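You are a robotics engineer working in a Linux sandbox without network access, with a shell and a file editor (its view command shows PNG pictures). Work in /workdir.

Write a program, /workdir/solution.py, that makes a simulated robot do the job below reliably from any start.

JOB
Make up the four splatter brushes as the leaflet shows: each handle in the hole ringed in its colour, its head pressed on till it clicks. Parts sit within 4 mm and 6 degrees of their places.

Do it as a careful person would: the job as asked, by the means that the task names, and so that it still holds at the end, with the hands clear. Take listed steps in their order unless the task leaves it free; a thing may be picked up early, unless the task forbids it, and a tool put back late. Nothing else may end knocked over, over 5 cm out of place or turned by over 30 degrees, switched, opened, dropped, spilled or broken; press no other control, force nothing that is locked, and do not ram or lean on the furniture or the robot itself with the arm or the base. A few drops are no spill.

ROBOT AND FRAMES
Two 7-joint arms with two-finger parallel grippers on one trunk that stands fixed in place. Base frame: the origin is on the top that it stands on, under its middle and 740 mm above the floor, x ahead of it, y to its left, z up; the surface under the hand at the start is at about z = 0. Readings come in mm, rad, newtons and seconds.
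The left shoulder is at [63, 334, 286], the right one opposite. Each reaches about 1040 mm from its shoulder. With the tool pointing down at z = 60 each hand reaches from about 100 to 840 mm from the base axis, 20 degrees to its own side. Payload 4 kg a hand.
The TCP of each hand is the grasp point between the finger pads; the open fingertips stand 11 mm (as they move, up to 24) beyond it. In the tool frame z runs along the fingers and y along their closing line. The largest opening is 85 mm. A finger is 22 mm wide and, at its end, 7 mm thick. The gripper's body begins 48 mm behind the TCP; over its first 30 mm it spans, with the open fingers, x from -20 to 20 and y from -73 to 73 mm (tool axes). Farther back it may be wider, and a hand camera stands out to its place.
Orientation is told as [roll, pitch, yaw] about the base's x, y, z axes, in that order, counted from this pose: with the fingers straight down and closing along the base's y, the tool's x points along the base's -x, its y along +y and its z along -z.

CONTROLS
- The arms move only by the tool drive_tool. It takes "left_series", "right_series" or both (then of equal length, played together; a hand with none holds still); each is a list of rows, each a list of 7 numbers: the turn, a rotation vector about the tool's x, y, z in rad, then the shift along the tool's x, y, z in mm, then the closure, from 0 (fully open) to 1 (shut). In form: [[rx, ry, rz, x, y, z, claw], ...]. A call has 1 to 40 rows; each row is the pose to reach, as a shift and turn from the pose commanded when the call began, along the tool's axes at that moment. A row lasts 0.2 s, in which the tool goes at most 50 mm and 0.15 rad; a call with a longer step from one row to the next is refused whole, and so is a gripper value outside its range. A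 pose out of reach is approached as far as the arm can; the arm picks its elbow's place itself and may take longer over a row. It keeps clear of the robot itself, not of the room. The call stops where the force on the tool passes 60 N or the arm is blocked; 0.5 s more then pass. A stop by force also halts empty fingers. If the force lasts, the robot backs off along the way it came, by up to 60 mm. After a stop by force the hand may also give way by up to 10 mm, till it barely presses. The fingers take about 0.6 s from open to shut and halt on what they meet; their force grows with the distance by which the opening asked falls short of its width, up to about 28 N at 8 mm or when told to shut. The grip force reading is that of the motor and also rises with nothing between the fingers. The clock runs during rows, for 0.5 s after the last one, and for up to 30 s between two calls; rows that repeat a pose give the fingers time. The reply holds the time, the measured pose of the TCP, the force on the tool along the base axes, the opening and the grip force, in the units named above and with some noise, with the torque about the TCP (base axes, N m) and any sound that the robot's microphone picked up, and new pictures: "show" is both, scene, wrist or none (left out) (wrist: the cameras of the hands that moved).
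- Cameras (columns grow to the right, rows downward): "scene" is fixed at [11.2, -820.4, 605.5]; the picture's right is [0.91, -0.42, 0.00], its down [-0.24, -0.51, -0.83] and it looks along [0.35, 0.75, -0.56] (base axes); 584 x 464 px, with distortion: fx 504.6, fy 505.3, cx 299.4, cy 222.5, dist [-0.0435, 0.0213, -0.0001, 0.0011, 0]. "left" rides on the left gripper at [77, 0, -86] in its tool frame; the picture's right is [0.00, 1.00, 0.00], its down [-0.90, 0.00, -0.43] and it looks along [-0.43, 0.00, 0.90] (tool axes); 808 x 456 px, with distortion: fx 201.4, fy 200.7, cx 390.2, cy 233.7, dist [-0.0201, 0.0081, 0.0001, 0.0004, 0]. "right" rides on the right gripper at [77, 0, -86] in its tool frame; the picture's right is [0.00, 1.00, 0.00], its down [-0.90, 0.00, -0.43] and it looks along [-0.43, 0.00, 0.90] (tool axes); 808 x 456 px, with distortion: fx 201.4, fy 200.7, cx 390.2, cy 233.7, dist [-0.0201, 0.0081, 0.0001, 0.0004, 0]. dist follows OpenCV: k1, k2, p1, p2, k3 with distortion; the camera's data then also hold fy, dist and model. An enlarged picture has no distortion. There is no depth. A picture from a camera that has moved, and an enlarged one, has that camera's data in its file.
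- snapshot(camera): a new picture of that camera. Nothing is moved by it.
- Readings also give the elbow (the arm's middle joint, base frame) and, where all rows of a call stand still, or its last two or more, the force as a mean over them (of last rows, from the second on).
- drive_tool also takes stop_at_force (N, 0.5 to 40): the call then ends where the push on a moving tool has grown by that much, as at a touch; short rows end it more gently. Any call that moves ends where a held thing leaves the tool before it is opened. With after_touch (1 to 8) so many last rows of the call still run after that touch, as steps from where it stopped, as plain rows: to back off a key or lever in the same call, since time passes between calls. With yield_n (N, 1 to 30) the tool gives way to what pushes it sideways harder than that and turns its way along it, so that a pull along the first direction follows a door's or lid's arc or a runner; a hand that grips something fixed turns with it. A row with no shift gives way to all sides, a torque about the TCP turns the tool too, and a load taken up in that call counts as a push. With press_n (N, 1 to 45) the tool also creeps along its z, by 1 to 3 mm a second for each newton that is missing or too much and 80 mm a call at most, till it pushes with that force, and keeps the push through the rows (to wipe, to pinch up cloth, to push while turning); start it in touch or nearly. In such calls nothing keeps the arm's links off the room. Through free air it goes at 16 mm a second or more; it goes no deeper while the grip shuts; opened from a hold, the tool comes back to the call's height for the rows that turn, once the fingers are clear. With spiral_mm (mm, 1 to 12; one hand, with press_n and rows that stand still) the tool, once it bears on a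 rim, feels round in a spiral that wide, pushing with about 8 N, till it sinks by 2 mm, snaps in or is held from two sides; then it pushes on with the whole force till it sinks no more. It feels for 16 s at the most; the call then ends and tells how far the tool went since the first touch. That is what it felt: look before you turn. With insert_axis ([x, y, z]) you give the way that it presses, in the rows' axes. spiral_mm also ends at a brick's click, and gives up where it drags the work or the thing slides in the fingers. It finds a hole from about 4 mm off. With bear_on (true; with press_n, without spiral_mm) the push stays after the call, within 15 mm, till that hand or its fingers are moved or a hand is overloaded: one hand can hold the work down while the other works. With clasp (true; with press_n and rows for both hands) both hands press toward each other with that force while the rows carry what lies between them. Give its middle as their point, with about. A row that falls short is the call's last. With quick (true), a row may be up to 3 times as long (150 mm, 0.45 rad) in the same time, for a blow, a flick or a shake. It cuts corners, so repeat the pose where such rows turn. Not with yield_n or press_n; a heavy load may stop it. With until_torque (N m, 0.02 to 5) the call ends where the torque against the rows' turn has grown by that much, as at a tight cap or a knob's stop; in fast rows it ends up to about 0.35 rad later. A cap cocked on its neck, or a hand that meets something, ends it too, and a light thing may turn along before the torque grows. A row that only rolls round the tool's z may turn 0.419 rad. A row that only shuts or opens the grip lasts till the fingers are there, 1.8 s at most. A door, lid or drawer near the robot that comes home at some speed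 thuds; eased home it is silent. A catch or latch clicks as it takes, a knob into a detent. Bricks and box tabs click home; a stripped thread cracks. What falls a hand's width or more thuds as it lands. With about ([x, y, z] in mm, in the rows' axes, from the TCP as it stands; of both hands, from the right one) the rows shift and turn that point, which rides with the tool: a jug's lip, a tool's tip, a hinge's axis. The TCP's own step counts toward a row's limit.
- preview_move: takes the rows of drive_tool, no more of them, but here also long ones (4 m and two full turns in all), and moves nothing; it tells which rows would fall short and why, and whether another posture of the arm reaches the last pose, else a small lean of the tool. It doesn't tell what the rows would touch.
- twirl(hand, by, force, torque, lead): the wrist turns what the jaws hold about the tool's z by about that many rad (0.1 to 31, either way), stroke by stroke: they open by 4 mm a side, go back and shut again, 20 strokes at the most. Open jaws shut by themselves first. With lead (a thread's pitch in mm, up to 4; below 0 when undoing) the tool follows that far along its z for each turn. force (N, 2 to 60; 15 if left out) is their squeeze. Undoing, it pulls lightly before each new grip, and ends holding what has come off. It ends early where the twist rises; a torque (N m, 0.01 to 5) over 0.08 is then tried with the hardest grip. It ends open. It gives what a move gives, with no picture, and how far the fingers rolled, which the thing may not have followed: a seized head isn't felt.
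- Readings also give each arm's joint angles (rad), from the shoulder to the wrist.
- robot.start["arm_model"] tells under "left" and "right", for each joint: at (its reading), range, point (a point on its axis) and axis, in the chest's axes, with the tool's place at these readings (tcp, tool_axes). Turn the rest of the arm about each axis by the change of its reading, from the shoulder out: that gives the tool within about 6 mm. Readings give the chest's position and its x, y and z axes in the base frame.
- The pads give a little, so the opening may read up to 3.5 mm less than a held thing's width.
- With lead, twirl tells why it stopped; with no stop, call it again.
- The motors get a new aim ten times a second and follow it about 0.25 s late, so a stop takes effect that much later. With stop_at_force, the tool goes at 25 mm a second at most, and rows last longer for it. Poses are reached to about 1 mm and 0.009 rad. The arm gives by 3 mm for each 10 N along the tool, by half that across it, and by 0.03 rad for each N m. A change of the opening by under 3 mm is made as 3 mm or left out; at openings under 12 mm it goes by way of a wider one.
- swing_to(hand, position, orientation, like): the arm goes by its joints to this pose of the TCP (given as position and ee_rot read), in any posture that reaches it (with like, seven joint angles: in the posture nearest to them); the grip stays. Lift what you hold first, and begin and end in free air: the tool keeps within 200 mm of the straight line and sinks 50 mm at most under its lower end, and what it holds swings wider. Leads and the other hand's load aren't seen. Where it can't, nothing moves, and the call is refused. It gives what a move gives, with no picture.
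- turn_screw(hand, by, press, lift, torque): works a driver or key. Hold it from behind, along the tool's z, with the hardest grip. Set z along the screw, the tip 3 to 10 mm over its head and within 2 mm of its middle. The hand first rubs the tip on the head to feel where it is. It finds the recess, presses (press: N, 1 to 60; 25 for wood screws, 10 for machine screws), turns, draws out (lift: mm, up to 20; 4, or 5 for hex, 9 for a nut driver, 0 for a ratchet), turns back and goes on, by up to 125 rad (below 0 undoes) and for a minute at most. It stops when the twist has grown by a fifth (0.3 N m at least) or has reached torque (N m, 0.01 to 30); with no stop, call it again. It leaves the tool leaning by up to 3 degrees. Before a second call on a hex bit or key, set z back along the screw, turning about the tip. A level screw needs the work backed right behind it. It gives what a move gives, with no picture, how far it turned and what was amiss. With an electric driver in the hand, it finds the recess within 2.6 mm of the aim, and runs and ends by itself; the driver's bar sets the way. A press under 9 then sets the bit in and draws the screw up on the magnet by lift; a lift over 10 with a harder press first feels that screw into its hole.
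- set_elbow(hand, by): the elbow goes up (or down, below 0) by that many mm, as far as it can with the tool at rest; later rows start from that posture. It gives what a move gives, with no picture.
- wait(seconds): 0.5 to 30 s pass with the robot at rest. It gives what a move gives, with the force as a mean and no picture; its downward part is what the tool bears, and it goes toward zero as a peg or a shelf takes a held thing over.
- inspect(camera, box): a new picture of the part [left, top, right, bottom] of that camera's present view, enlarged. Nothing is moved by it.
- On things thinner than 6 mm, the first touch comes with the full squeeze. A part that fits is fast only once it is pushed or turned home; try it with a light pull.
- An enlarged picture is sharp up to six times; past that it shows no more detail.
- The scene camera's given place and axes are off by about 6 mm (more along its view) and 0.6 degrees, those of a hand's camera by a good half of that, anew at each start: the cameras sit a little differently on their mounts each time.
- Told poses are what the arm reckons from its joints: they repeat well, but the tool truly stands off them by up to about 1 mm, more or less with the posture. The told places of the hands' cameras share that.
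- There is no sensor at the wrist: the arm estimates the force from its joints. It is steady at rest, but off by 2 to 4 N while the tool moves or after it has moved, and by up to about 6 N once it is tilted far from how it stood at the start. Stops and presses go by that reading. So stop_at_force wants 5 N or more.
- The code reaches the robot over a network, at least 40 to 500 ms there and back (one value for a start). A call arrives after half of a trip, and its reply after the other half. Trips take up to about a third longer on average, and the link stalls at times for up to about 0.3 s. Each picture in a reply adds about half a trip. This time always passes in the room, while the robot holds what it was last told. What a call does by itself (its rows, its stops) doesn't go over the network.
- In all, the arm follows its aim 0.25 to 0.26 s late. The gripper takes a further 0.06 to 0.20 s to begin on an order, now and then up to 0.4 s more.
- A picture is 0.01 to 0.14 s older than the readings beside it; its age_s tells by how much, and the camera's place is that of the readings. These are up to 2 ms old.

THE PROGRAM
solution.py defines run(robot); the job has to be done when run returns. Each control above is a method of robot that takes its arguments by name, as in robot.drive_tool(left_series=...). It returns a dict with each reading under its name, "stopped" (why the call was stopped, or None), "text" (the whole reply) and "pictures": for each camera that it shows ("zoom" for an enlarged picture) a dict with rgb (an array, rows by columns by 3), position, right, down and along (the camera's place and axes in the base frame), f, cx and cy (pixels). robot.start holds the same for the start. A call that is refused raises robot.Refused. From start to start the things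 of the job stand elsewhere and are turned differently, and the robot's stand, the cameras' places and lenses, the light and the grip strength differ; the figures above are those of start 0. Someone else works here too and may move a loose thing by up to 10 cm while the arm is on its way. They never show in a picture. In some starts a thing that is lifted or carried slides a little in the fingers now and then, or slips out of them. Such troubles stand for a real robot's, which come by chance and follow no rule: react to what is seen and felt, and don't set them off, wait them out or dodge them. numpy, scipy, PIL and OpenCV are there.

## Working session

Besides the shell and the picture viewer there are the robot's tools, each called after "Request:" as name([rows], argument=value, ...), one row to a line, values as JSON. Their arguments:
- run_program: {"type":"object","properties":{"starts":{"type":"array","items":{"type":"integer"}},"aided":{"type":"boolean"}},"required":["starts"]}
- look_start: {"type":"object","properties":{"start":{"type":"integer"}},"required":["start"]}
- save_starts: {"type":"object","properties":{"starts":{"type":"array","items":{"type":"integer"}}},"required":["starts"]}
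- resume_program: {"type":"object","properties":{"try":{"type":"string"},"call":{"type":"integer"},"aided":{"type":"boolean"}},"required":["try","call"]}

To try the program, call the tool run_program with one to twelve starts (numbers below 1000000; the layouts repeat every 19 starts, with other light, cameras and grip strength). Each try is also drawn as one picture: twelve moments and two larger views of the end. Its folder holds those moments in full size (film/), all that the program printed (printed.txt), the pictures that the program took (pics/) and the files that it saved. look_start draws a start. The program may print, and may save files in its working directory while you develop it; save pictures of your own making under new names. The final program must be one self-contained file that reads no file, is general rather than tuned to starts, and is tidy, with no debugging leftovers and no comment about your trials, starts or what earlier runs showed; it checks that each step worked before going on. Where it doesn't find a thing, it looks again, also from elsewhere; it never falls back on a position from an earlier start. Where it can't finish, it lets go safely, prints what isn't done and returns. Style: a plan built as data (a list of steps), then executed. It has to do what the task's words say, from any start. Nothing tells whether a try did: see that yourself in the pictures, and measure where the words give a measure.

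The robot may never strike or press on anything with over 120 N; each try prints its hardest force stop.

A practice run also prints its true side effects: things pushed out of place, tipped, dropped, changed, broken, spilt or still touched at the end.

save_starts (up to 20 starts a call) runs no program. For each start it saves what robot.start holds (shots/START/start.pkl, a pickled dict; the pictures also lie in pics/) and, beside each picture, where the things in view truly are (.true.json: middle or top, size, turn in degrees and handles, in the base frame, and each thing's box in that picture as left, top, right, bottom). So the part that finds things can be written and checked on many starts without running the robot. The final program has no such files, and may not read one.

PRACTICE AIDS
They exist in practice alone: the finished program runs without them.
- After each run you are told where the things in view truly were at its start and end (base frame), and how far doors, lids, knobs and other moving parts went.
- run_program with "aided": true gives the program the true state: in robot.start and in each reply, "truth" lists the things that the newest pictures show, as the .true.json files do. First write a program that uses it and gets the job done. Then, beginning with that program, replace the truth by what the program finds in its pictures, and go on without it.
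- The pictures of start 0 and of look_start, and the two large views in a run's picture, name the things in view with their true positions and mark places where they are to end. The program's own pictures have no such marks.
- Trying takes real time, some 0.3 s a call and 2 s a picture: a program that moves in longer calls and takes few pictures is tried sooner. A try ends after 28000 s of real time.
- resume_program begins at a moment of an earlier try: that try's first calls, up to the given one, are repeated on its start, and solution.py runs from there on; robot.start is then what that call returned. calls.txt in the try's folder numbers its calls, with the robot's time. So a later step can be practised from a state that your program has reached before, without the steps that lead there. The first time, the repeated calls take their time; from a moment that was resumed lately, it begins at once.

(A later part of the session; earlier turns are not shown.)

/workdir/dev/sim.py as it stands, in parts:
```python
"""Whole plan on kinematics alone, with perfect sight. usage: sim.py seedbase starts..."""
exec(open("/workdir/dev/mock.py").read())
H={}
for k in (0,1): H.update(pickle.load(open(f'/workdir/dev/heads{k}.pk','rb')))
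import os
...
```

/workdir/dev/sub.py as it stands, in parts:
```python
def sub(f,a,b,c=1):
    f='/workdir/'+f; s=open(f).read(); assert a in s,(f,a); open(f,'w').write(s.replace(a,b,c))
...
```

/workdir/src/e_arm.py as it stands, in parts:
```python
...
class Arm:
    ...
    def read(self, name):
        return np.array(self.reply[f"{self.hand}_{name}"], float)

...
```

```bash
cd /workdir; cat src/f_cell.py src/g_holds.py src/h_look.py
```

```text
# ---------------------------------------------------------------- the workplace

TABLE = box((400, 0, -50), (3000, 3000, 50))
TRUNK = (rod((0, 0, 0), (0, 0, 75), 62), box((-110, 0, 400), (75, 110, 400)))
UNSEEN = box((500, 0, 0), (380, 700, 280))
PARKING = ((260, 640, 420), (360, 560, 420), (140, 700, 440))


def down_at(point, yaw=0.0, roll=0.0):
    return Pose(np.array(point, float), turn([roll, 0, 0]) @ turn(yaw * UP) @ TOOL_DOWN)


@dataclass(frozen=True)
class Way:
    """Poses for the tool to pass through in straight lines; the last is the one that matters."""
    poses: tuple
    cost: float = 0.0
    opening: float = FULL_OPENING


def choose(arm, ways, blocks, margin, limit=np.inf):
    """The cheapest way under a limit that the arm can follow: its cost, the way and the posture to begin it in."""
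    best = (limit, None, None)
    for way in sorted(ways, key=lambda way: way.cost):
        if way.cost + 0.6 < best[0]:
            posture, strain = arm.reach(way.poses, blocks, hand_balls(way.opening), margin=margin)
            best = min(best, (way.cost + 0.3 * strain, way, posture), key=lambda choice: choice[0])
    return best


class Cell:
    """The two arms, what is known of the things, and safe ways to move among them."""

    def __init__(self, robot):
        self.arms = {hand: Arm(robot, hand) for hand in ("left", "right")}
        self.working = self.arms["left"]
        self.places, self.pressed = {}, set()
        self.troubles, self.upset = 0, False
        scene_camera = robot.start["pictures"].get("scene")
        self.fixed = [TABLE, *TRUNK] + ([box(scene_camera["position"], (0, 0, 0), 50)] if scene_camera else [])

    def other(self, arm):
        return self.arms["left" if arm.hand == "right" else "right"]

    def use(self, arm):
        """Give an arm the table to itself."""
        self.park(self.other(arm))
        self.working = arm
        return arm

    def handy(self, arm, point):
        """Give the table to this arm or, if a point is too far from it, to the other."""
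        return self.use(arm if np.linalg.norm((point - arm.chain.points[1])[:2]) < 670 else self.other(arm))

    def in_stand(self):
        """The parts that stand in the stand or on a handle there."""
        return [name for name, pose in self.places.items() if name not in FIXTURES and is_upright(pose)
                and (np.abs(self.places["stand"].into(pose.p)[:2]) < (117, 31)).all()]

    def place_stand(self, stand):
        """Note a new place of the stand, and of what stands in it."""
        stand = Pose(stand.p * [1, 1, 0], stand.R)
        for name in self.in_stand():
            self.places[name] = stand @ self.places["stand"].inverse() @ self.places[name]
        self.places["stand"] = stand

    def things(self, without=()):
        blocks = [block for name, pose in self.places.items() if name not in without
                  for block in SHAPES[name].blocks(pose)]
        return self.fixed + blocks + [WALL.at(self.places["leaflet"]) if "leaflet" in self.places else UNSEEN]

    def obstacles(self, arm):
        return self.things() + self.other(arm).blocks()

    def travel(self, arm, posture):
        for stop in arm.route(posture, self.obstacles(arm), arm.balls()):
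            arm.swing(stop)

    def go(self, arm, ways, margin=6.0):
        """Swing to the beginning of the best of some ways, and return that way."""
        _, way, posture = choose(arm, ways, self.obstacles(arm), margin)
        if way is None:
            raise OutOfReach(f"the {arm.hand} hand cannot get there")
        self.travel(arm, posture)
        return way

    def park(self, arm):
        spots = [np.array(spot) * [1, arm.side, 1] for spot in PARKING]
        if min(np.linalg.norm(arm.pose.p - spot) for spot in spots) > 20:
            self.go(arm, [Way((down_at(spot, arm.side * 1.0),), 5.0 * rank) for rank, spot in enumerate(spots)])
        arm.parked = arm.blocks()

    def views(self, arm, point, span, rolls=(-2.1, 0.0, 2.1), height=85.0):
        """Close pictures of a point from several sides, got by rolling the wrist above it."""
        balls = arm.balls()
        balls = balls[(balls[:, :2] != 0).any(1) | (balls[:, 2] > 0)]
        swept = [np.column_stack([balls[:, :3] @ turn(angle * UP), balls[:, 3]]) for angle in np.arange(0.52, 6.2, 0.52)]
        away = unit((point - arm.chain.points[1]) * [1, 1, 0])
        leans = [np.zeros(3), 0.3 * away, -0.3 * away, 0.3 * heading(np.pi), 0.55 * away, -0.55 * away]
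        choices = sorted(itertools.product(leans, (0, 50, 110)), key=lambda c: 200 * np.linalg.norm(c[0]) + c[1])
        for lean, more in choices:
            R = turn(cross(UP, lean)) @ down_at(point, np.arctan2(-arm.pose.R[1, 0], -arm.pose.R[0, 0])).R
            pose = Pose(point - (height + more) * R[:, 2], R)
            posture, _ = arm.reach([pose], self.obstacles(arm), np.vstack([arm.balls(), *swept]), margin=15.0, spare=0.25)
            if posture is not None:
                break
        else:
            raise OutOfReach(f"the {arm.hand} hand cannot look there")
        views = []
        for roll in sorted(rolls, reverse=bool(arm.posture[6] > 0)):
            self.travel(arm, np.r_[posture[:6], roll])
            views.append(arm.look(point, span))
        return views


# ---------------------------------------------------------------- ways to hold a part

@dataclass(frozen=True)
class Grip:
    """A family of holds, each entry from the best choice to the worst.

    slants: degrees between the fingers and the part's axis, and whether the camera is on the
    side of its upper (1) or lower (-1) end; depths: how far the pads reach past the axis;
    fronts: how far they stay from the lower end; openings: of the fingers on their way there;
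    widths: the least and the most that they may read once they are shut.
    """
    slants: tuple
    depths: tuple
    fronts: tuple
    openings: tuple
    widths: tuple

    def holds(self, part, pose):
        """For each way that the hand can be turned to a part: (cost, opening, tool pose) of its holds, cheapest first."""
        if is_upright(pose):
            above, rolls, roll_cost = pose.R[:, 0], range(0, 360, 180 if part.bladed else 45), 0.0
        else:
            above, rolls, roll_cost = unit(UP - pose.axis[2] * pose.axis), (0, 10, -10, 20, -20, 32, -32), 0.25
        for (i, (slant, camera)), (j, roll) in itertools.product(enumerate(self.slants), enumerate(rolls)):
            out = turn(np.radians(roll) * pose.axis) @ above
            sin, cos = np.sin(np.radians(slant)), np.cos(np.radians(slant))
            R = axes_from(-cos * pose.axis - sin * out, camera * (sin * pose.axis - cos * out))
            holds = []
            for choice in itertools.product(*map(enumerate, (self.depths, self.fronts, self.openings))):
                ranks, (depth, front, opening) = zip(*choice)
                tips = pose.along(front + PAD_HALF * sin) + (PAD_HALF * abs(cos) - depth) * out
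                cost = 0.3 * i + roll_cost * j + np.dot(ranks, (0.8, 0.4, 1.2))
                holds.append((cost, opening, Pose(tips - PAD_TIP * R[:, 2], R)))
            yield sorted(holds, key=lambda hold: hold[0])


# A slanting hold lets the hand take a lying part and turn it upright.
HANDLE_GRIP = Grip(((45, -1), (52, -1), (38, -1), (60, -1)), (11, 8, 5.5, 4), (54, 47, 61, 40, 70), (28, 21), (11, 16))
RAISING_GRIP = Grip(((60, 1), (55, 1), (65, 1), (45, -1), (40, -1)), (6.5, 5.5, 4.5, 3.5), (2.5, 4.5), (28, 23), (14.5, 19.8))
# Any hold will do to move a part out of a tight corner.
FREEING_GRIP = Grip(tuple(itertools.product((90, 70, 110, 125), (1, -1))), (5, 3.5, 2.5), (0, -8, 8, -16, 16, 24), (28, 23), (3, 22))
# Just above a ferrule's taper the pads cannot slide down under a push, and they set a blade square.
BLADE_GRIP = Grip(((0, 1),), (PAD_HALF,), (32,), (28,), (2.2, 7.5))
FITTING_GRIPS = {
    "flat": BLADE_GRIP,
    "stencil": replace(BLADE_GRIP, fronts=(7,), openings=(32,), widths=(15.5, 20)),
    "fan": BLADE_GRIP,
    "round": replace(BLADE_GRIP, widths=(7.8, 13)),
    **dict.fromkeys(RINGS, HANDLE_GRIP),
}


def free_holds(grip, part, pose, blocks):
    """For each way to turn the hand, the best hold that it can come down to without touching anything else."""
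    blocks = [block for block in blocks if block.distance(pose.p) < 350]
    near = [TABLE] + [block for block in blocks if block.distance(pose.along(part.length / 2)) < 90]
    width = 2 * part.radii(12.0)[1]
    bodies = {opening: (hand_balls(opening), finger_points(width, opening)) for opening in grip.openings}
    backs = np.array([0, 5, 12, 25, 45])[:, None, None] * UP
    for holds in grip.holds(part, pose):
        best = (np.inf,)
        for cost, opening, tool in itertools.takewhile(lambda hold: hold[0] < best[0], holds):
            balls, points = bodies[opening]
            gap = clearance(near, tool.out(points - backs)).min()
            if gap > 0.8 and clearance(blocks, tool.out(balls[:, :3] - backs), balls[:, 3]).min() > 3:
                best = min(best, (cost + 2 * max(2 - gap, 0), opening, tool), key=lambda hold: hold[0])
        if best[0] < np.inf:
            yield best


# ---------------------------------------------------------------- looking for the things

# Sets of places to look from; y counts towards the looking arm's own side.
LOOKOUTS = (((350, 230, 400), (350, -230, 400)),
            ((400, 380, 380), (330, 60, 420), (400, -180, 380)),
            ((300, 140, 440), (470, 330, 350), (310, -200, 360)))
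LEAST_MATCH = {"leaflet": 0.55, "stand": 0.18, "rack": 0.35, "board": 0.3}
LEAST_FIT, FAINT_FIT = 0.2, 0.15
HAIR_TINTS = {"flat": (-0.78, 0.63, -0.48), "stencil": (-0.12, 0.21, -0.18),
              "fan": (-0.14, 0.25, -0.24), "round": (-1.05, 0.26, -0.01)}


def label(name):
    return f"{name} handle" if name in RINGS else f"{name} head" if name in HEADS else name


def overview(cell, arm, attempt):
    """Wide pictures of the whole table, from other places after each failure."""
    cell.use(arm)
    spots, views = np.array(LOOKOUTS[(cell.troubles + attempt) % len(LOOKOUTS)]) * [1, arm.side, 1], []
    for spot in sorted(spots, key=lambda spot: spot[1] * np.sign(-arm.pose.p[1])):
        cell.go(arm, [Way((down_at(spot, 0, -arm.side * lean),), 20 * lean) for lean in (0, 0.3, 0.5)])
        view = arm.zoom([arm.lens["cx"] - 235, 0, arm.lens["cx"] + 235, 265])
        views.append(view.behind(SHAPES[arm.load].blocks(arm.pose @ arm.held) if arm.load else []))
    return views


def table_chart(views, hidden=()):
    chart = Chart(views, np.arange(70, 700, 3.0), np.arange(-620, 560, 3.0))
    chart.hide([*hidden, *(rod((60, y, 0), (60, y, 250), 48) for y in (-330, 330))])
    return chart


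def follow_stand(cell, arm, sighting, views):
    """Keep the stand's known place unless wide views show it elsewhere; then measure it from close by."""
    last, ends = cell.places["stand"], [[-90, 0, 0], [90, 0, 0]]
    fits = [fit_level(FIXTURES["stand"], pose, views, 3.0, (5, 3), spacing=2.5) for pose in (last, sighting)]
    pose, fit = best_of([(fits[0][0], fits[0][1] + 0.05), fits[1]])
    note("follow", "stand", (fits[0][1], fits[1][1], np.abs(pose.out(ends) - last.out(ends)).max()), pose)  #dbg
    if fit > FAINT_FIT and np.abs(pose.out(ends) - last.out(ends)).max() > 4:
        cell.place_stand(pose)
        views = cell.views(arm, pose.out(RING_TOP * UP), 250, height=150)
        cell.place_stand(fit_level(FIXTURES["stand"], pose, views, 3.0, (6, 3))[0])


def find_fixtures(cell, arm, views):
    chart = table_chart(views)
    arm.mat = chart.mat
    for name, low, high in (("leaflet", -0.6, 0.6), ("stand", 0, 2 * np.pi), ("rack", 0, np.pi), ("board", 0, np.pi)):
        pose, match = chart.find(STAMPS[name], low, high)
        if name != "leaflet":
            pose, _ = fit_level(SHAPES[name], pose, views, 5.0, (10, 4), spacing=2.5)
        note("fixture", name, match, pose)  #dbg
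        if name == "stand" and name in cell.places:
            follow_stand(cell, arm, pose, views)
        elif match > LEAST_MATCH[name]:
            cell.places[name] = pose
        if name in cell.places:
            chart.hide(SHAPES[name].blocks(cell.places[name]))
        elif name in ("leaflet", "stand"):
            raise Trouble(f"the {name} is not in view")


def handle_guess(chart, colour, heights):
    """The pose of a lying handle that best matches a chart, and how well."""
    (pose, match), height = max(((chart.find(handle_stamp(colour, height), 0, 2 * np.pi), height) for height in heights),
                                key=lambda found: found[0][1])
    return lying(HANDLE, pose.p + height * UP, SHOULDER / 2, yaw_of(pose)), match


def survey(cell, arm, attempt=0):
    """Note where the fixtures and the loose handles are; returns a chart that shows the loose heads."""
    views = overview(cell, arm, attempt)
    find_fixtures(cell, arm, views)
    chart = table_chart(views, [block for name in ("leaflet", *cell.in_stand())
                                for block in SHAPES[name].blocks(cell.places[name])])
    for colour in RINGS:
        if colour not in (arm.load, *cell.in_stand()):
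            cell.places.pop(colour, None)
            guess, match = handle_guess(chart, colour, (25, 9, 59))
            note("sighted", colour, match, guess)  #dbg
            if match > 0.4:
                cell.places[colour] = guess
    return chart


def calibrate(cell, hand):
    """Find the stand, and from its rings how the hand's camera sits on its mount."""
    arm = cell.arms[hand]
    cell.places.pop("stand", None)
    find_fixtures(cell, arm, overview(cell, arm, 0))
    middle = cell.places["stand"].out(RING_TOP * UP)
    views = cell.views(arm, middle, 250, height=75) + cell.views(arm, middle, 250, rolls=(-1.0, 1.2), height=200)
    arm.mount, stand = true_mount(views, CAMERA, cell.places["stand"])
    cell.place_stand(stand)
    note("calibrated", "stand", 0, stand)  #dbg
    return True


def chart_about(arm, views, point, half, pitch):
    steps = np.arange(-half, half, pitch)
    chart = Chart(views, point[0] + steps, point[1] + steps, arm.mat)
    chart.hide([])
    return chart


def examine_handle(cell, arm, colour, spot):
    """Look closely for a lying handle, and note its pose if it is there."""
    views = cell.views(arm, spot, 140, rolls=(-1.0, 1.0))
    guess, _ = handle_guess(chart_about(arm, views, spot, 85, 2.0), colour, (7, 16, 25, 40, 59))
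    guesses = [lying(HANDLE, guess.along(SHOULDER / 2), SHOULDER / 2, np.arctan2(*guess.axis[1::-1]) + flip, dip)
               for flip in (0, np.pi) for dip in (0, -0.3, 0.3)]
    pose, fit = best_fit(HANDLE, guesses, views)
    body, spigot = (colours(tint_along(pose, views, *stretch) - arm.mat) for stretch in ((10, 85), (98, 104)))
    note("examine", colour, (fit, body[colour], spigot["metal"]), pose)  #dbg
    if fit > LEAST_FIT and body[colour] > 0.5 and spigot["metal"] > 0.3:
        cell.places[colour] = pose


def head_fit(arm, name, guesses, views):
    """The pose in which a head best explains the views, and how well its outline and its hair's tint agree."""
    pose, fit = best_fit(HEADS[name], guesses, views)
    off = (tint_along(pose, views, 36, 45) - arm.mat - HAIR_TINTS[name]) / [0.5, 0.12, 0.14]
    note("kind", name, (fit, *off), pose)  #dbg
    return pose, fit - 0.02 * (off ** 2).sum()


def examine_spot(cell, arm, spot):
    """Look closely at a spot, and note which head is there and how it lies."""
    views = cell.views(arm, spot, 100)
    chart, fits = chart_about(arm, views, spot, 51, 1.5), {}
    shines = {height: chart.spottiness("metal", height)[16:-16, 16:-16] for height in (9, 17, 33, 61)}
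    height = max(shines, key=lambda height: shines[height].max())
    ferrule = chart.grid[16:-16, 16:-16].reshape(-1, 3)[shines[height].argmax()] + height * UP
    for name, part in HEADS.items():
        if name not in cell.in_stand():
            guesses = [lying(part, ferrule, 16, yaw, 0.15) for yaw in np.arange(12) * np.pi / 6]
            guesses += [level(*point[:2], 0, yaw) for point in (ferrule, spot) for yaw in (0, np.pi / 2)]
            fits[name] = head_fit(arm, name, guesses, views)
    name = max(fits, key=lambda name: fits[name][1])
    note("spot", name, [fit[1] for fit in fits.values()], fits[name][0])  #dbg
    if fits[name][1] > LEAST_FIT:
        cell.places[name] = fits[name][0]


def examine(cell, arm, name):
    """Look closely where a part was last seen; it is forgotten unless it is still about there."""
    part, last = SHAPES[name], cell.places[name]
    arm = cell.handy(arm, last.p)
    if is_upright(last):
        views = cell.views(arm, last.along(part.length - 30), 85)
        screens = [block for other in ("stand", *cell.in_stand()) if other != name and other not in RINGS
                   for block in SHAPES[other].blocks(cell.places[other])]
        pose, fit = shaken_fit(part, last, [view.behind(screens) for view in views])
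        note("upright", name, fit, pose)  #dbg
        if fit > LEAST_FIT and pose.axis[2] > 0.99:
            cell.places[name] = pose
            return
    del cell.places[name]
    if name in RINGS:
        examine_handle(cell, arm, name, last.along(50))
    else:
        examine_spot(cell, arm, last.along(16))


def search_heads(cell, arm, chart, name):
    """Examine each clear spot of metal that no known head explains, and fainter spots till the head is found."""
    def unexplained(spot):
        known = [cell.places[head].along(16) for head in HEADS if head in cell.places]
        return all(np.linalg.norm(spot - point) > 25 for point in seen + known)

    seen = []
    clear = chart.spots("metal", 0.25)[:6]
    faint = [spot for spot in chart.spots("thing", 0.25) if clearance(cell.things()[1:], spot[None]) > 12][:3]
    for rank, spot in enumerate(clear + faint + chart.spots("metal", 0.1)[:7]):
        if unexplained(spot) and (name not in cell.places or rank < len(clear) and set(HEADS) - set(cell.in_stand())):
            seen.append(spot)
            with contextlib.suppress(OutOfReach):
                examine_spot(cell, cell.handy(arm, spot), spot)


def locate(cell, arm, name, seat):
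    """Make sure where a part is now; one that is not on the table may have dropped into its seat."""
    for attempt in range(4):
        if attempt or name not in cell.places:
            chart = survey(cell, cell.other(arm) if attempt == 2 else arm, attempt)
            if name in HEADS:
                search_heads(cell, arm, chart, name)
        if attempt == 1:
            cell.places.setdefault(name, seat)
        if name in cell.places:
            examine(cell, arm, name)
        if name in cell.places:
            return cell.places[name]
    raise Trouble(f"the {label(name)} is nowhere to be seen")
```

```bash
cd /workdir; cat src/i_work.py src/j_plan.py; cat dev/trace.py dev/mock.py dev/common.py dev/res.py dev/sub.py
```

```text
# ---------------------------------------------------------------- handling the parts

STAND_OFF, LIFT, RELEASE = 45.0, 60.0, 14.0
FULL_PRESS = 32.0


def best_take(cell, arm, name, grips):
    """The cheapest way to take a part in one of these grips, earlier grips and this arm being preferred."""
    things, best = cell.things([name]), (np.inf, None)
    for rank, grip in enumerate(grips):
        if 5 * rank + 1 > best[0]:
            break
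        holds = list(free_holds(grip, SHAPES[name], cell.places[name], things))
        for taker, extra in ((arm, 5 * rank), (cell.other(arm), 5 * rank + 2.5)):
            ways = [Way((near.shifted(40 * UP), near, tool), cost + extra, opening)
                    for cost, opening, tool in holds for near in [tool.shifted(-STAND_OFF * tool.axis)]]
            cost, way, posture = choose(taker, ways, things + cell.other(taker).parked, 2.0, best[0])
            if way is not None:
                best = (cost, (taker, grip, way, posture))
    return best[1]


def squared(held, flat):
    """A pose in the hand as the pads leave it: the axis midway between them, a blade flat against them."""
    return Pose(held.p * [1, 0, 1], axes_from(held.axis * [1, 0, 1], held.R[:, 0] * [1, not flat, 1]))


def take(cell, name, arm, grip, way, posture):
    """Come down on a part, aim once more by a close picture and shut the fingers on it."""
    part, last = SHAPES[name], cell.places[name]
    cell.travel(cell.use(arm), posture)
    arm.opening = way.opening
    arm.glide(way.poses[1])
    middle = last.along(part.length / 2)
    pose, fit = fit_outline(part, last, [arm.look(middle, 1.5 * part.length)],
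                            freedoms(np.diag([1.0, 1.0, 0.3]), [0.02 * UP]), middle, (3.5,))
    note("pregrasp", name, (fit, arm.side, way.cost, np.degrees(angle_between(-way.poses[2].axis, last.axis)), *last.into(pose.p)), pose)  #dbg
    if fit < FAINT_FIT:
        raise Trouble(f"the {label(name)} is no longer where it was")
    arm.glide(pose @ last.inverse() @ way.poses[2])
    arm.grip(0)
    note("shut", name, (arm.width, *arm.read("ft_force")), pose)  #dbg
    del cell.places[name]
    if not grip.widths[0] < arm.width < grip.widths[1]:
        arm.grip(way.opening)
        raise Trouble(f"the fingers did not shut on the {label(name)}")
    arm.load, arm.hold, arm.held = name, grip, squared(arm.pose.inverse() @ pose, grip is BLADE_GRIP)
    arm.deliveries, arm.clicked = 0, False
    return arm


def check_hold(arm):
    if arm.width < 1.8:
        name, arm.load = arm.load, None
        raise Trouble(f"the {label(name)} slipped out of the fingers")


def gauge(arm):
    """Measure anew how the load sits in the fingers; returns the view, or None if the load is not made out in it."""
    check_hold(arm)
    part, tool = SHAPES[arm.load], arm.pose
    view = arm.look(tool.out(arm.held.along(0.2 * part.length)), 1.7 * part.length)
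    pivot = arm.held.along(arm.held.into([0, 0, PAD_TIP - 10])[2])
    x, y, z = tool.R.T
    basis = freedoms([1.5 * x, 0.3 * y, 1.5 * z], [0.01 * x, 0.05 * y, 0.01 * z])
    slips = [Pose(pivot - turn([0, swivel, 0]) @ pivot, turn([0, swivel, 0])) for swivel in (0.15, -0.15, 0.35, -0.35)]
    slips += [Pose(length * arm.held.axis, np.eye(3)) for length in (-10, -5, 5)]
    fits = [fit_outline(part, tool @ slip @ arm.held, [view], basis, tool.out(pivot), (4, 2))
            for slip in [level(0, 0, 0, 0)] + slips]
    pose, fit = best_of([(fits[0][0], fits[0][1] + 0.03)] + fits[1:])
    held = tool.inverse() @ pose
    note("gauge", arm.load, (fits[0][1], max(f[1] for f in fits[1:]), *(held.p - arm.held.p), np.degrees(turn_between(arm.held.R, held.R))[1]), pose)  #dbg
    if fit < LEAST_FIT:
        return None
    arm.held = held
    return view


def ways_to_put(arm, targets):
    """Ways that bring the load straight down to each of some (cost, pose)."""
    tools = [(cost, target @ arm.held.inverse()) for cost, target in targets]
    return [Way((tool.shifted((LIFT + 30) * UP), tool.shifted(45 * UP), tool), cost, arm.width + RELEASE)
            for cost, tool in tools]


def carry(cell, arm, ways):
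    """Carry the load to the beginning of the best of some ways, and return the pose that it is to end in."""
    check_hold(arm)
    way = cell.go(arm, ways, margin=2.0)
    check_hold(arm)
    return way.poses[-1] @ arm.held


def headings(point, count):
    return [level(*point, yaw) for yaw in np.arange(count) * 2 * np.pi / count]


def least_turned(target, arm, bladed=False):
    """The pose that lays the load's axis, and maybe its blade, along a target's with the least turn."""
    x = (arm.pose @ arm.held).R[:, 0]
    return Pose(target.p, axes_from(target.axis, target.R[:, 0] * np.sign(x @ target.R[:, 0]) if bladed else x))


def draw_back(arm):
    """Take the empty hand away along its fingers, and open it wide."""
    arm.glide(arm.pose.shifted(-STAND_OFF * arm.pose.axis))
    arm.glide(arm.pose.shifted(25 * UP))
    arm.grip(FULL_OPENING)


def let_go(cell, arm):
    """Stop pushing, open the fingers, note where the load was left and draw back."""
    check_hold(arm)
    arm.slide(arm.pose)
    cell.places[arm.load], arm.load = arm.pose @ arm.held, None
    arm.grip(arm.width + RELEASE)
    draw_back(arm)


def free_spots(cell, arm, room):
    """(cost, place) of the handiest places on the bare mat that have this much room round them."""
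    spots = np.array(list(itertools.product(range(250, 541, 20), range(-500, 401, 20), [10])), float)
    gap = clearance(cell.things()[1:], spots[:, None])
    span = np.linalg.norm((spots - arm.chain.points[1])[:, :2], axis=1)
    cost = np.linalg.norm(spots - arm.pose.p, axis=1) / 200 + np.abs(span - 450) / 150 + np.maximum(room + 30 - gap, 0) / 15
    chosen = []
    for k in np.argsort(cost):
        if gap[k] > room and all(np.linalg.norm(spots[k] - spot) > 70 for _, spot in chosen):
            chosen.append((cost[k], spots[k] * [1, 1, 0]))
    return chosen[:5]


def ways_to_stand(cell, arm):
    return ways_to_put(arm, [(cost, pose) for cost, spot in free_spots(cell, arm, 55) for pose in headings(spot, 8)])


def ways_to_lay(cell, arm):
    """Ways to lay the load on the mat, the hand above it and its upper end towards the shoulder."""
    part, targets = SHAPES[arm.load], []
    rolled = Pose(np.zeros(3), axes_from(UP, arm.held.R.T @ [0.01, 0, -1])).inverse()
    for cost, spot in free_spots(cell, arm, part.length / 2 + 35):
        inward = np.arctan2(*(arm.chain.points[1] - spot)[1::-1])
        for swerve in (0.3, -0.3, 0.9, -0.9, 1.5, -1.5, 2.3, -2.3):
            axis = heading(inward + swerve)
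            targets.append((cost + swerve ** 2, Pose(spot + 9.5 * UP - part.length / 2 * axis, axes_from(axis, UP)) @ rolled))
    return ways_to_put(arm, targets)


def put_aside(cell, arm):
    """Stand the head in the hand on the mat if its hold allows that, else lay the load there."""
    standing = ways_to_stand(cell, arm) if arm.load in HEADS and arm.hold is not FREEING_GRIP else []
    target = carry(cell, arm, standing + [replace(way, cost=way.cost + 20) for way in ways_to_lay(cell, arm)])
    arm.glide((target @ arm.held.inverse()).shifted(50 * UP))
    gauge(arm)
    tool = least_turned(target, arm) @ arm.held.inverse()
    if not arm.slide(tool.shifted(16 * UP), step=5.0, stop_at_force=12):
        arm.slide(tool.shifted(-8 * UP), step=1.5, stop_at_force=6)
    note("down", arm.load, (arm.pose.p[2] - tool.p[2], *arm.read("ft_force")), arm.pose @ arm.held)  #dbg
    let_go(cell, arm)


def hover(arm, height, aim):
    """Hold the load a little above the pose that aim finds in a picture, till a new picture asks for no change."""
    for _ in range(4):
        view = gauge(arm)
        if view is None:
            raise Trouble(f"the {label(arm.load)} is not where it was in the fingers")
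        tool = aim(view) @ arm.held.inverse()
        goal, here = tool.shifted(height * UP), arm.pose
        if np.linalg.norm(goal.p - here.p) < 3 and np.linalg.norm(turn_between(here.R, goal.R)) < 0.04:
            break
        arm.glide(goal)
    return tool


def seat(cell, colour, height=0.0):
    """The place of a handle in its hole, or of what is so much higher up on it."""
    return cell.places["stand"] @ level(RINGS[colour], 0, HOLE_FLOOR + height, 0)


def sits(pose, place, above=2.2):
    """Whether a part stands at a place, and no more than so far above it."""
    off = place.into(pose.p)
    return np.linalg.norm(off[:2]) < 7 and -3.5 < off[2] < above and angle_between(pose.axis, UP) < 0.08


def insert_handle(cell, arm, colour):
    """Bring the handle in the hand down into its hole."""
    def aim(view):
        stand, fit = fit_level(FIXTURES["stand"], cell.places["stand"], [view], 1.5, (5, 2))
        note("ring", "stand", (fit, *cell.places["stand"].into(stand.p)), stand)  #dbg
        if fit < LEAST_FIT:
            raise Trouble("the stand is no longer where it was")
        hole = stand @ level(RINGS[colour], 0, HOLE_FLOOR, 0)
        if np.linalg.norm(hole.p - seat(cell, colour).p) > 4:
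            cell.place_stand(stand)
        return least_turned(hole, arm)

    target = carry(cell, arm, ways_to_put(arm, [(0, pose) for pose in headings(seat(cell, colour).p, 16)]))
    arm.glide((target @ arm.held.inverse()).shifted(58 * UP))
    for _ in range(3):
        tool = hover(arm, 58, aim)
        arm.glide(tool.shifted(40 * UP))
        arm.slide(tool.shifted(-3 * UP), step=3.0, stop_at_force=14)
        note("insert", colour, (arm.pose.p[2] - tool.p[2], *arm.read("ft_force")), arm.pose @ arm.held)  #dbg
        if arm.pose.p[2] < tool.p[2] + 12:
            return let_go(cell, arm)
        arm.slide(tool.shifted(58 * UP))
    raise Trouble(f"the {colour} handle does not go into its hole")


def mount_head(cell, arm, name, colour):
    """Bring the head in the hand down over the handle's spigot, and press it home."""
    def aim(view):
        last = cell.places[colour]
        basis = freedoms(np.diag([1.5, 1.5, 0.2]), 0.008 * np.eye(3)[:2])
        pose, fit = fit_outline(HANDLE, last, [view], basis, last.along(15), (5, 2))
        note("spigot", colour, (fit, *(pose.along(107) - last.along(107))), pose)  #dbg
        if fit < FAINT_FIT:
            raise Trouble(f"the {colour} handle is no longer where it was")
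        cell.places[colour] = pose
        return Pose(pose.along(SHOULDER), target.R)

    place, count = seat(cell, colour, SHOULDER), 2 if HEADS[name].bladed else 8
    target = carry(cell, arm, ways_to_put(arm, [(0, place @ pose) for pose in headings((0, 0, 0), count)]))
    arm.glide((target @ arm.held.inverse()).shifted(32 * UP))
    for _ in range(3):
        tool = hover(arm, 32, aim)
        arm.glide(tool.shifted(17 * UP))
        arm.slide(tool.shifted(-1 * UP), step=1.5, stop_at_force=7)
        note("mount", name, (arm.pose.p[2] - tool.p[2], *arm.read("ft_force")), arm.pose @ arm.held)  #dbg
        if arm.pose.p[2] < tool.p[2] + 9:
            return press_home(cell, arm)
        arm.slide(tool.shifted(32 * UP))
    raise Trouble(f"the {name} head does not go onto its handle")


def press_home(cell, arm):
    """Push the head down a little at a time till it clicks or takes the full force, and let go."""
    rest = arm.read("ft_force")[2]
    for _ in range(18):
        if arm.clicked or arm.read("ft_force")[2] - rest > FULL_PRESS:
            cell.pressed.add(arm.load)
            break
        arm.slide(arm.aim.shifted(-2.4 * UP), step=0.8)
        check_hold(arm)
    note("press", arm.load, (arm.clicked, _, arm.width, *arm.read("ft_force")), arm.pose @ arm.held)  #dbg
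    let_go(cell, arm)


def reseat_head(cell, arm, name, place):
    """Turn a head that is on its spigot to the right heading and press it home, without lifting it."""
    home = name in cell.pressed and sits(cell.places[name], place)
    choice = best_take(cell, arm, name, [FITTING_GRIPS[name]])
    if choice is None:
        raise Trouble(f"the {name} head cannot be gripped on its handle")
    arm = take(cell, name, *choice)
    arm.clicked |= home
    target = least_turned(Pose((arm.pose @ arm.held).p, place.R), arm, HEADS[name].bladed)
    arm.slide(target @ arm.held.inverse(), stop_at_force=12)
    press_home(cell, arm)


def pick_up(cell, arm, name):
    """Lift a part in the most useful hold that its place allows, or else a neighbour that hems it in."""
    def distance(other):
        return np.linalg.norm(cell.places[other].along(30) - cell.places[name].along(30))

    loose = set(cell.places) - set(FIXTURES) - set(cell.in_stand())
    for part in sorted(filter(lambda other: distance(other) < 110, loose | {name}), key=distance):
        raising = part in HEADS and not is_upright(cell.places[part])
        choice = best_take(cell, arm, part, [RAISING_GRIP if raising else FITTING_GRIPS[part], FREEING_GRIP])
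        if choice is not None:
            arm = take(cell, part, *choice)
            cell.pressed.discard(part)
            arm.glide(arm.pose.shifted(LIFT * UP))
            return check_hold(arm)
    raise Trouble(f"the {label(name)} cannot be gripped where it is")


def ready_to_deliver(arm, name):
    """Whether the hand has this part in the hold for fitting it, and has not yet failed twice with that hold."""
    arm.deliveries += 1
    return arm.load == name and arm.hold is FITTING_GRIPS[name] and arm.deliveries <= 2


# ---------------------------------------------------------------- the job
# Each move brings its step nearer to its goal, and returns True only once the goal is seen to hold.

def raise_hands(cell):
    for arm in cell.arms.values():
        arm.slide(arm.pose.shifted(max(380 - arm.pose.p[2], 0) * UP), step=40)
    return all(arm.pose.p[2] > 350 for arm in cell.arms.values())


def set_handle(cell, colour):
    if ready_to_deliver(cell.working, colour):
        insert_handle(cell, cell.working, colour)
    elif cell.working.load:
        put_aside(cell, cell.working)
    elif sits(locate(cell, cell.arms["left"], colour, seat(cell, colour)), seat(cell, colour)):
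        return True
    else:
        pick_up(cell, cell.arms["left"], colour)
    return False


def fit_head(cell, name, colour):
    if colour not in cell.in_stand():
        raise Trouble(f"the {colour} handle is not in the stand")
    if ready_to_deliver(cell.working, name):
        mount_head(cell, cell.working, name, colour)
    elif cell.working.load:
        put_aside(cell, cell.working)
    else:
        pose = locate(cell, cell.arms["right"], name, seat(cell, colour, SHOULDER))
        place = seat(cell, colour, SHOULDER)
        twist = np.arcsin(abs(pose.R[:, 0] @ place.R[:, 1])) * HEADS[name].bladed
        if name in cell.pressed and sits(pose, place) and twist < 0.17:
            return True
        if sits(pose, place, above=9):
            reseat_head(cell, cell.arms["right"], name, place)
        else:
            pick_up(cell, cell.arms["right"], name)
    return False


@dataclass(frozen=True)
class Step:
    goal: str
    move: object
    details: tuple = ()


BRUSHES = (("flat", "red"), ("stencil", "blue"), ("fan", "black"), ("round", "yellow"))
PLAN = [
    Step("raise the hands", raise_hands),
    *(Step(f"calibrate the {hand} camera", calibrate, (hand,)) for hand in ("right", "left")),
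    *(Step(f"stand the {colour} handle in its hole", set_handle, (colour,)) for _, colour in BRUSHES),
    *(Step(f"press the {head} head onto the {colour} handle", fit_head, (head, colour)) for head, colour in BRUSHES),
    *(Step(f"check the {head} brush once more", fit_head, (head, colour)) for head, colour in BRUSHES[:-1]),
]
MOVES_PER_STEP = 24


def get_clear(arm):
    """Take a hand, with or without its load, away from whatever it is near."""
    if arm.load and arm.width < 1.8:
        arm.load = None
    if arm.load:
        arm.glide(arm.pose.shifted(np.clip(260 - arm.pose.p[2], 0, LIFT + 30) * UP))
    elif arm.pose.p[2] < 230:
        draw_back(arm)
    else:
        arm.grip(FULL_OPENING)


def carry_out(cell, step):
    """Repeat a step's move till its goal holds; after any trouble, get clear and look over the table first."""
    for _ in range(MOVES_PER_STEP):
        try:
            if cell.upset:
                get_clear(cell.working)
                if "stand" in cell.places:
                    survey(cell, cell.working)
                cell.upset = False
            if step.move(cell, *step.details):
                return True
        except (Trouble, cell.working.robot.Refused) as trouble:
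            print(f"Trouble while trying to {step.goal}: {trouble}")
            cell.troubles, cell.upset = cell.troubles + 1, True
            if cell.troubles > 6: return False  #dbg
    return False


def finish(cell):
    """Put down whatever is still held, and take the hands away."""
    arm = cell.working
    with contextlib.suppress(Trouble, arm.robot.Refused):
        if cell.upset:
            get_clear(arm)
        if arm.load:
            put_aside(cell, arm)
    with contextlib.suppress(Trouble, arm.robot.Refused):
        if arm.load:
            arm.slide(arm.pose.shifted(-arm.pose.p[2] * UP), step=5.0, stop_at_force=10)
            let_go(cell, arm)
    with contextlib.suppress(Trouble, arm.robot.Refused):
        cell.park(arm)


def run(robot):
    robot = spy(robot)  #dbg
    cell = Cell(robot)
    undone = list(itertools.dropwhile(lambda step: carry_out(cell, step), PLAN))
    finish(cell)
    for step in undone:
        print(f"Not done: {step.goal}")
    if not undone:
        print("All four brushes are made up.")

import pickle, time, traceback
np.set_printoptions(precision=2, suppress=True, linewidth=200)
TRUE = {"brush stand": "stand", "handle board": "rack", "brush head board": "board", "brush leaflet": "leaflet"}
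class Spy:
    def __init__(s, robot):
        s._r = robot; s.T = {}; s.start = robot.start; s.Refused = robot.Refused; s.n = 0; s.t = 0; s.pics = []; s.notes = []; s.see(robot.start)
    def see(s, r):
        for t in r.get("truth", []): s.T[TRUE.get(t["name"], t["name"].split()[0])] = t
    def __getattr__(s, name):
        f = getattr(s._r, name)
        def call(**k):
            try: r = f(**k)
            except s.Refused as e:
                h = k.get("hand"); print("REFUSED", name, e, {a: np.array(b) for a, b in k.items()}, "from", h and np.array(s.last[h + "_joint angles"]), h and s.last[h + "_position"]); raise
            s.n += 1; s.t = r.get("t", s.t); s.see(r)
            if "t" in r and "left_position" in r: s.last = r
            if name == "swing_to":
                h = k["hand"]; dq = np.abs(np.array(r[h + "_joint angles"]) - k["like"]).max()
                if VERBOSE or dq > 0.3: print("   swing", s.n, h, np.array(k["position"]), np.array(k["like"]), "dq %.2f" % dq)
            if r.get("stopped") and "stop_at_force" not in k or r.get("stopped") and "as much as was asked" not in r["stopped"]: print("   STOPPED", s.n, name, r["stopped"])
            return r
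        return call
def spy(robot):
    global SPY
    SPY = Spy(robot); return SPY
_zoom = Arm.zoom
def zoom(self, frame):
    v = _zoom(self, frame)
    SPY.pics.append(dict(n=SPY.n, hand=self.hand, png=cv2.imencode(".png", v.rgb.astype("u1")[:, :, ::-1])[1], f=v.f, cx=v.centre[0], cy=v.centre[1], w=self.width,
                         tool=(v.tool.p, v.tool.R), camera=(v.camera.p, v.camera.R), mat=self.mat, truth=dict(SPY.T)))
    return v
Arm.zoom = zoom
def note(tag, name, values, pose):
    SPY.notes.append(dict(tag=tag, name=name, values=values, pose=(pose.p, pose.R), pic=len(SPY.pics) - 1, n=SPY.n))
    if tag in QUIET: return
    t = SPY.T.get(name); s = ""
    c = pose.p if name in FIXTURES else pose.along(SHAPES[name].length / 2)
    if t is not None:
        s = "err %s" % np.round(c - t["centre"], 1)[:2 if name in FIXTURES else 3] + " true tilt %s yaw %s" % (t["tilt"], t["yaw"])
    print("[%d p%d %.0fs] %s %s" % (SPY.n, len(SPY.pics) - 1, SPY.t, tag, name), np.round(np.array(values, float), 2), "at", np.round(c, 1),
          "tilt %.1f yaw %.1f" % (np.degrees(angle_between(pose.axis, UP)), np.degrees(yaw_of(pose))), s)
VERBOSE = False; QUIET = ("fixture", "sighted", "hover", "ring", "kind")
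_slide = Arm.slide
def slide(self, goal, *a, **k):
    here = self.pose; r = _slide(self, goal, *a, **k)
    if VERBOSE or not r and np.linalg.norm(goal.p - self.pose.p) > 1.2: print("   slide", SPY.n, goal.p - here.p, "left", goal.p - self.pose.p, np.degrees(turn_between(self.pose.R, goal.R)), self.read("ft_force"))
    return r
Arm.slide = slide
_run = run
import sys, builtins
LOG = open("log.txt", "w"); BRIEF = []
def print(*a, **k):
    builtins.print(*a, file=LOG); LOG.flush()
    s = " ".join(map(str, a))
    if s.startswith(("Trouble", "Not done", "END", "Traceback", "REFUSED", "   STOPPED", "All four")): builtins.print("[%d] %s" % (SPY.n, s[-600:]))
def run(robot):
    try:
        _run(robot)
    except Exception:
        print(traceback.format_exc())
    pickle.dump(dict(pics=SPY.pics, notes=SPY.notes), open("data.pkl", "wb"))
    print("END", SPY.n, "calls", len(SPY.pics), "pics", SPY.t, "s; cpu %.0f" % time.process_time())
from common import *
import json
exec(open('/workdir/dev/dbg.py').read())
def truth_of(s):
    T={}
    for f in glob.glob(f'/workdir/shots/{s}/pics/*.true.json'):
        for t in json.load(open(f))['things']: T[t['name']]=t
    return list(T.values())
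class Mock:
    class Refused(Exception): pass
    def __init__(s,n):
        s.start=pickle.load(open(f'/workdir/shots/{n}/start.pkl','rb')); s.start['truth']=truth_of(n); s.r=dict(s.start); s.ch={h:Chain(s.start,h) for h in('left','right')}; s.dist=0; s.n=0
    def put(s,h,q):
        s.dist+=np.abs(q-s.r[h+'_joint angles']).max(); s.n+=1
        p,R,_,_=s.ch[h].forward(q); s.r=dict(s.r); s.r[h+'_position']=p[0]; s.r[h+'_ee_rot']=Rotation.from_matrix(R[0]@TOOL_DOWN).as_euler('xyz'); s.r[h+'_joint angles']=q; return s.r
    def swing_to(s,hand,position,orientation,like): return s.put(hand,np.array(like))
    def drive_tool(s,**k):
        for h in ('left','right'):
            if h+'_series' in k:
                q=np.array(s.r[h+'_joint angles'])[None]; p,R,_,_=s.ch[h].forward(q); P=Pose(p[0],R[0])
                for row in k[h+'_series']: q,ok=s.ch[h].solve(P@Pose(np.array(row[3:6]),turn(row[:3])),q)
                if not ok[0]: print('   (short)')
                s.put(h,q[0])
        return s.r
    def inspect(s,camera,box): return {'pictures':{'zoom':dict(rgb=np.zeros((8,8,3)),f=1,cx=0,cy=0)}}
import sys,glob,time; sys.path.insert(0,'/workdir/dev')
from load import *; from mont import mont
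exec(''.join(open(f).read() for f in sorted(glob.glob('/workdir/src/*.py'))))
np.set_printoptions(precision=2,suppress=True,linewidth=170)
def rot_of(rpy): return Rotation.from_euler('xyz',rpy).as_matrix()@TOOL_DOWN
def told(p):
    tool=Pose(np.array(p['tcp']),rot_of(p['rpy']))
    return View(p,Pose(np.array(p['position']),Rotation.from_matrix(np.array([p['right'],p['down'],p['along']]).T).as_matrix()),tool)
def draw(view,shape,pose,col=(0,0,255),crop=None,im=None,usable=None):
    if im is None: im=view.rgb[:,:,::-1].astype('u1').copy()
    loc,_=shape.outline(pose.into(view.camera.p),1.0); P=pose.out(loc)
    P=P[view.shows(P)]
    for u in view.project(P): cv2.circle(im,(int(u[0]*16+.5),int(u[1]*16+.5)),14,col,-1,cv2.LINE_AA,4)
    if crop:
        c=view.project(pose.along(shape.length/2)); im=cv2.getRectSubPix(im,(crop,crop),(float(int(c[0])),float(int(c[1]))))
    return im
def load2(run):
    D=load(run)
    for p in D['pics']: p['view']=View(p,Pose(*p['camera']),Pose(*p['tool']),[b.at(Pose(*p['tool'])) for b in finger_blocks(p.get('w',85))])
    return D
def bgr(v): return v.rgb[:,:,::-1].astype('u1').copy()
RUNS2=sorted([f.split('/')[-1] for f in glob.glob('/workdir/runs/01[456]_start*')],key=lambda r:int(r.split('start')[1]))
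exec(open('/workdir/dev/dbg.py').read())
import gc
def loadc(r):
    gc.collect()
    D=load2(r); C={}
    for k in (0,1): C.update(pickle.load(open(f'/workdir/dev/cal{k}.pk','rb')))
    for p in D['pics']: p['view'].camera=p['view'].tool@Pose(*C[r,p['hand']][:2])
    D['mat']={h:Chart([p['view'] for p in D['pics'] if p['tag']=='survey' and p['hand']==h],np.arange(70,660,3.),np.arange(-620,560,3.)).mat for h in('left','right')}
    D['V']=lambda tag,hand=None:[p['view'] for p in D['pics'] if p['tag']==tag and hand in(None,p['hand'])]
    return D
"""Final truth of aided runs against the stand, from data.pkl."""
import sys, glob, pickle, numpy as np
for r in sys.argv[1:]:
    d=glob.glob('/workdir/runs/%03d_*'%int(r))[0]; D=pickle.load(open(d+'/data.pkl','rb')); T=D['pics'][-1]['truth']
    s=T['stand']; out=[]
    for h,c in (("flat","red"),("stencil","blue"),("fan","black"),("round","yellow")):
        out.append("%s z%.0f/%.0f t%d%s"%(h,T[h]['centre'][2],T[c]['centre'][2],T[h]['tilt']," y%+d"%((T[h]['yaw']-s['yaw']+90)%180-90) if h in('flat','fan') else ""))
    print(d.split('/')[-1],"; ".join(out))
def sub(f,a,b,c=1):
    f='/workdir/'+f; s=open(f).read(); assert a in s,(f,a); open(f,'w').write(s.replace(a,b,c))
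def between(f,a,b,new):
    f='/workdir/'+f; s=open(f).read(); i=s.index(a); j=s.index(b,i) if b else len(s); open(f,'w').write(s[:i]+new+s[j:])
```

```bash
cd /workdir/dev; python - <<'E'
exec(open('/workdir/dev/sub.py').read())
sub('dev/sim.py','exec(open("/workdir/dev/mock.py").read())\n','exec(open("/workdir/dev/mock.py").read())\nexec("".join(open(f).read() for f in sorted(glob.glob("/workdir/src/*.py"))))\n')
E
export OMP_NUM_THREADS=1 OPENBLAS_NUM_THREADS=1; (timeout 560 python sim.py 0 0 1 2 3 4 5 6 7 8 9 > /tmp/s0.txt 2>&1 &  timeout 560 python sim.py 0 10 11 12 13 14 15 16 17 18 > /tmp/s1.txt 2>&1; wait); cat /tmp/s0.txt /tmp/s1.txt | cut -c1-400
```

```text
 0 redL45/0.4 bluL45/0.4 blaL45/0.4 yelL45/0.4 flaR60/0.4^ flaR0/0.0 steL60/2.5^ steR70/6.4_ steR60/0.0^ steR0/0.0 fanR90/5.0_ fanR60/0.0^ fanR0/0.0 rouR60/0.4^ rouR0/0.0 | sw218 hi323 16s
 1 redL52/2.5 bluR60/4.3 (short) (short) blaL45/0.9 yelR52/3.2 
      ing to stand the yellow handle in its hole: the right hand cannot get there 
      ing to stand the yellow handle in its hole: the right hand cannot get there_ yelL52/2.7 flaR60/0.0^ flaR0/0.0 steR110/6.6_ steL60/2.5^ steR0/0.0 fanR125/6.8_ fanR60/0.0^ fanR0/0.0 rouR60/0.8^ rouR0/0.0 | sw248 hi454 22s
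 2 redL45/0.4 bluL45/0.4 blaL45/0.4 yelL45/0.4 flaR60/0.8^ flaR0/0.0 steR90/5.0_ steR60/0.0^ steR0/0.0 fanL60/3.3^ fanR0/0.0 rouR40/4.1^ rouR0/0.0 | sw199 hi261 15s
 3 redL45/0.4 bluL45/0.4 blaL45/0.4 yelL45/0.4 flaR60/4.8^ flaR0/0.0 steL60/2.5^ steR0/0.0 fanR60/0.0^ fanR0/0.0 rouR60/0.0^ rouR0/0.0 | sw191 hi261 14s
 4 redL45/0.4 bluL45/0.4 blaL45/0.4 yelL45/0.4 flaR60/0.8^ flaR0/0.0 steR60/0.0^ steR0/0.0 fanR60/0.8^ fanR0/0.0 rouR65/0.6^ rouR0/0.0 | sw183 hi261 14s
 5 redL45/0.4 bluL45/0.4 blaL45/0.4 yelL45/0.4 flaR45/1.3^ flaR0/0.0 steR60/0.0^ steR0/0.0 fanR60/0.8^ fanR0/0.0 rouR45/1.7^ rouR0/0.0 | sw184 hi267 13s
 6 redL45/0.4 bluL45/0.4 blaL45/0.4 yelL45/0.4 flaR60/0.4^ flaR0/0.0 steL60/2.5^ steR0/0.0 fanR60/0.7^ fanR0/0.0 rouR60/0.8^ rouR0/0.0 | sw186 hi261 13s
 7 redL45/0.4 bluL45/0.4 blaL45/0.4 yelL45/0.4 flaR110/7.9_ flaL60/2.5^ flaR0/0.0 steR60/0.0^ steR0/0.0 fanR110/6.2_ fanL60/2.5^ fanR0/0.0 rouR60/0.8^ rouR0/0.0 | sw210 hi498 18s
 8 redL45/0.4 bluL45/0.4 blaL45/0.4 yelL45/0.4 flaR60/0.0^ flaR0/0.0 steR60/0.0^ steR0/0.0 fanR65/1.4^ fanR0/0.0 rouR45/0.9^ rouR0/0.0 | sw175 hi261 13s
 9 redL45/0.4 bluL52/1.2 blaL45/0.4 yelL45/0.4 
      ying to stand the yellow handle in its hole: the left hand cannot get there 
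      ying to stand the yellow handle in its hole: the left hand cannot get there_ yelL45/2.4 flaR110/6.6_ flaR90/5.0_ flaR65/0.6^ flaR0/0.0 steR125/7.0_ steR60/0.0^ steR0/0.0 fanR45/1.1^ fanR0/0.0 rouR55/0.3^ rouR0/0.0 | sw230 hi467 25s
10 redL45/0.4 bluL45/0.4 blaL45/0.4 yelL45/0.4 flaR60/0.6^ flaR0/0.0 steR70/10.3_ steR60/0.0^ steR0/0.0 fanR125/6.8_ fanL60/2.5^ fanR0/0.0 rouR60/0.8^ rouR0/0.0 | sw196 hi261 17s
11 redL45/0.4 bluL45/0.4 blaL45/0.4 yelL52/0.7 flaR55/0.4^ flaR0/0.0 steL60/2.5^ steR0/0.0 fanR110/6.5_ fanR60/0.0^ fanR0/0.0 rouR55/0.3^ rouR0/0.0 | sw193 hi272 14s
12 redL45/0.4 bluR45/2.9 blaL45/0.4 yelL45/1.7 flaR90/5.0_ flaR65/0.6^ flaR0/0.0 steR90/5.0_ steR60/0.0^ steR0/0.0 fanR110/6.2_ fanR60/0.0^ fanR0/0.0 rouR125/6.8_ rouR90/5.0_ rouR60/0.0^ rouR0/0.0 | sw221 hi261 22s
13 (short) redL45/0.4 bluL45/0.4 blaL52/0.7 yelL45/0.4 flaR60/0.3^ flaR0/0.0 steR60/5.0^ steR0/0.0 fanR45/0.9^ fanR0/0.0 rouR60/2.7^ rouR0/0.0 | sw176 hi261 16s
14 redL45/0.4 bluL45/0.4 blaL45/0.4 yelL45/0.4 flaR90/5.0_ flaR60/0.0^ flaR0/0.0 steR60/0.0^ steR0/0.0 fanR60/0.0^ fanR0/0.0 rouL60/3.7^ rouR0/0.0 | sw194 hi261 17s
15 redL45/0.4 bluL52/0.7 blaL52/0.7 yelL45/0.4 flaR90/5.0_ flaR60/0.0^ flaR0/0.0 steR60/0.0^ steR0/0.0 
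      trying to press the fan head onto the black handle: no free way for the arm fanL60/4.6^ fanL0/2.5 rouR40/3.5^ rouR0/0.0 | sw215 hi264 22s
16 redL45/0.4 bluL45/0.4 blaL45/0.4 yelL45/0.4 flaR60/0.3^ flaR0/0.0 steR40/2.0^ steR0/0.0 fanR90/5.0_ fanR60/0.0^ fanR0/0.0 rouR60/2.8^ rouR0/0.0 | sw184 hi261 13s
17 redL45/0.4 bluL45/0.4 blaL45/0.4 yelL45/0.4 flaR60/0.0^ flaR0/0.0 steR60/0.0^ steR0/0.0 fanR60/0.0^ fanR0/0.0 rouR65/0.6^ rouR0/0.0 | sw179 hi322 11s
18 redL45/0.4 bluL45/0.4 blaL45/0.4 yelL45/0.4 flaR60/0.8^ flaR0/0.0 steR40/1.2^ steR0/0.0 fanR90/5.2_ fanR65/0.6^ fanR0/0.0 rouR110/6.2_ rouR65/0.6^ rouR0/0.0 | sw190 hi261 13s
```

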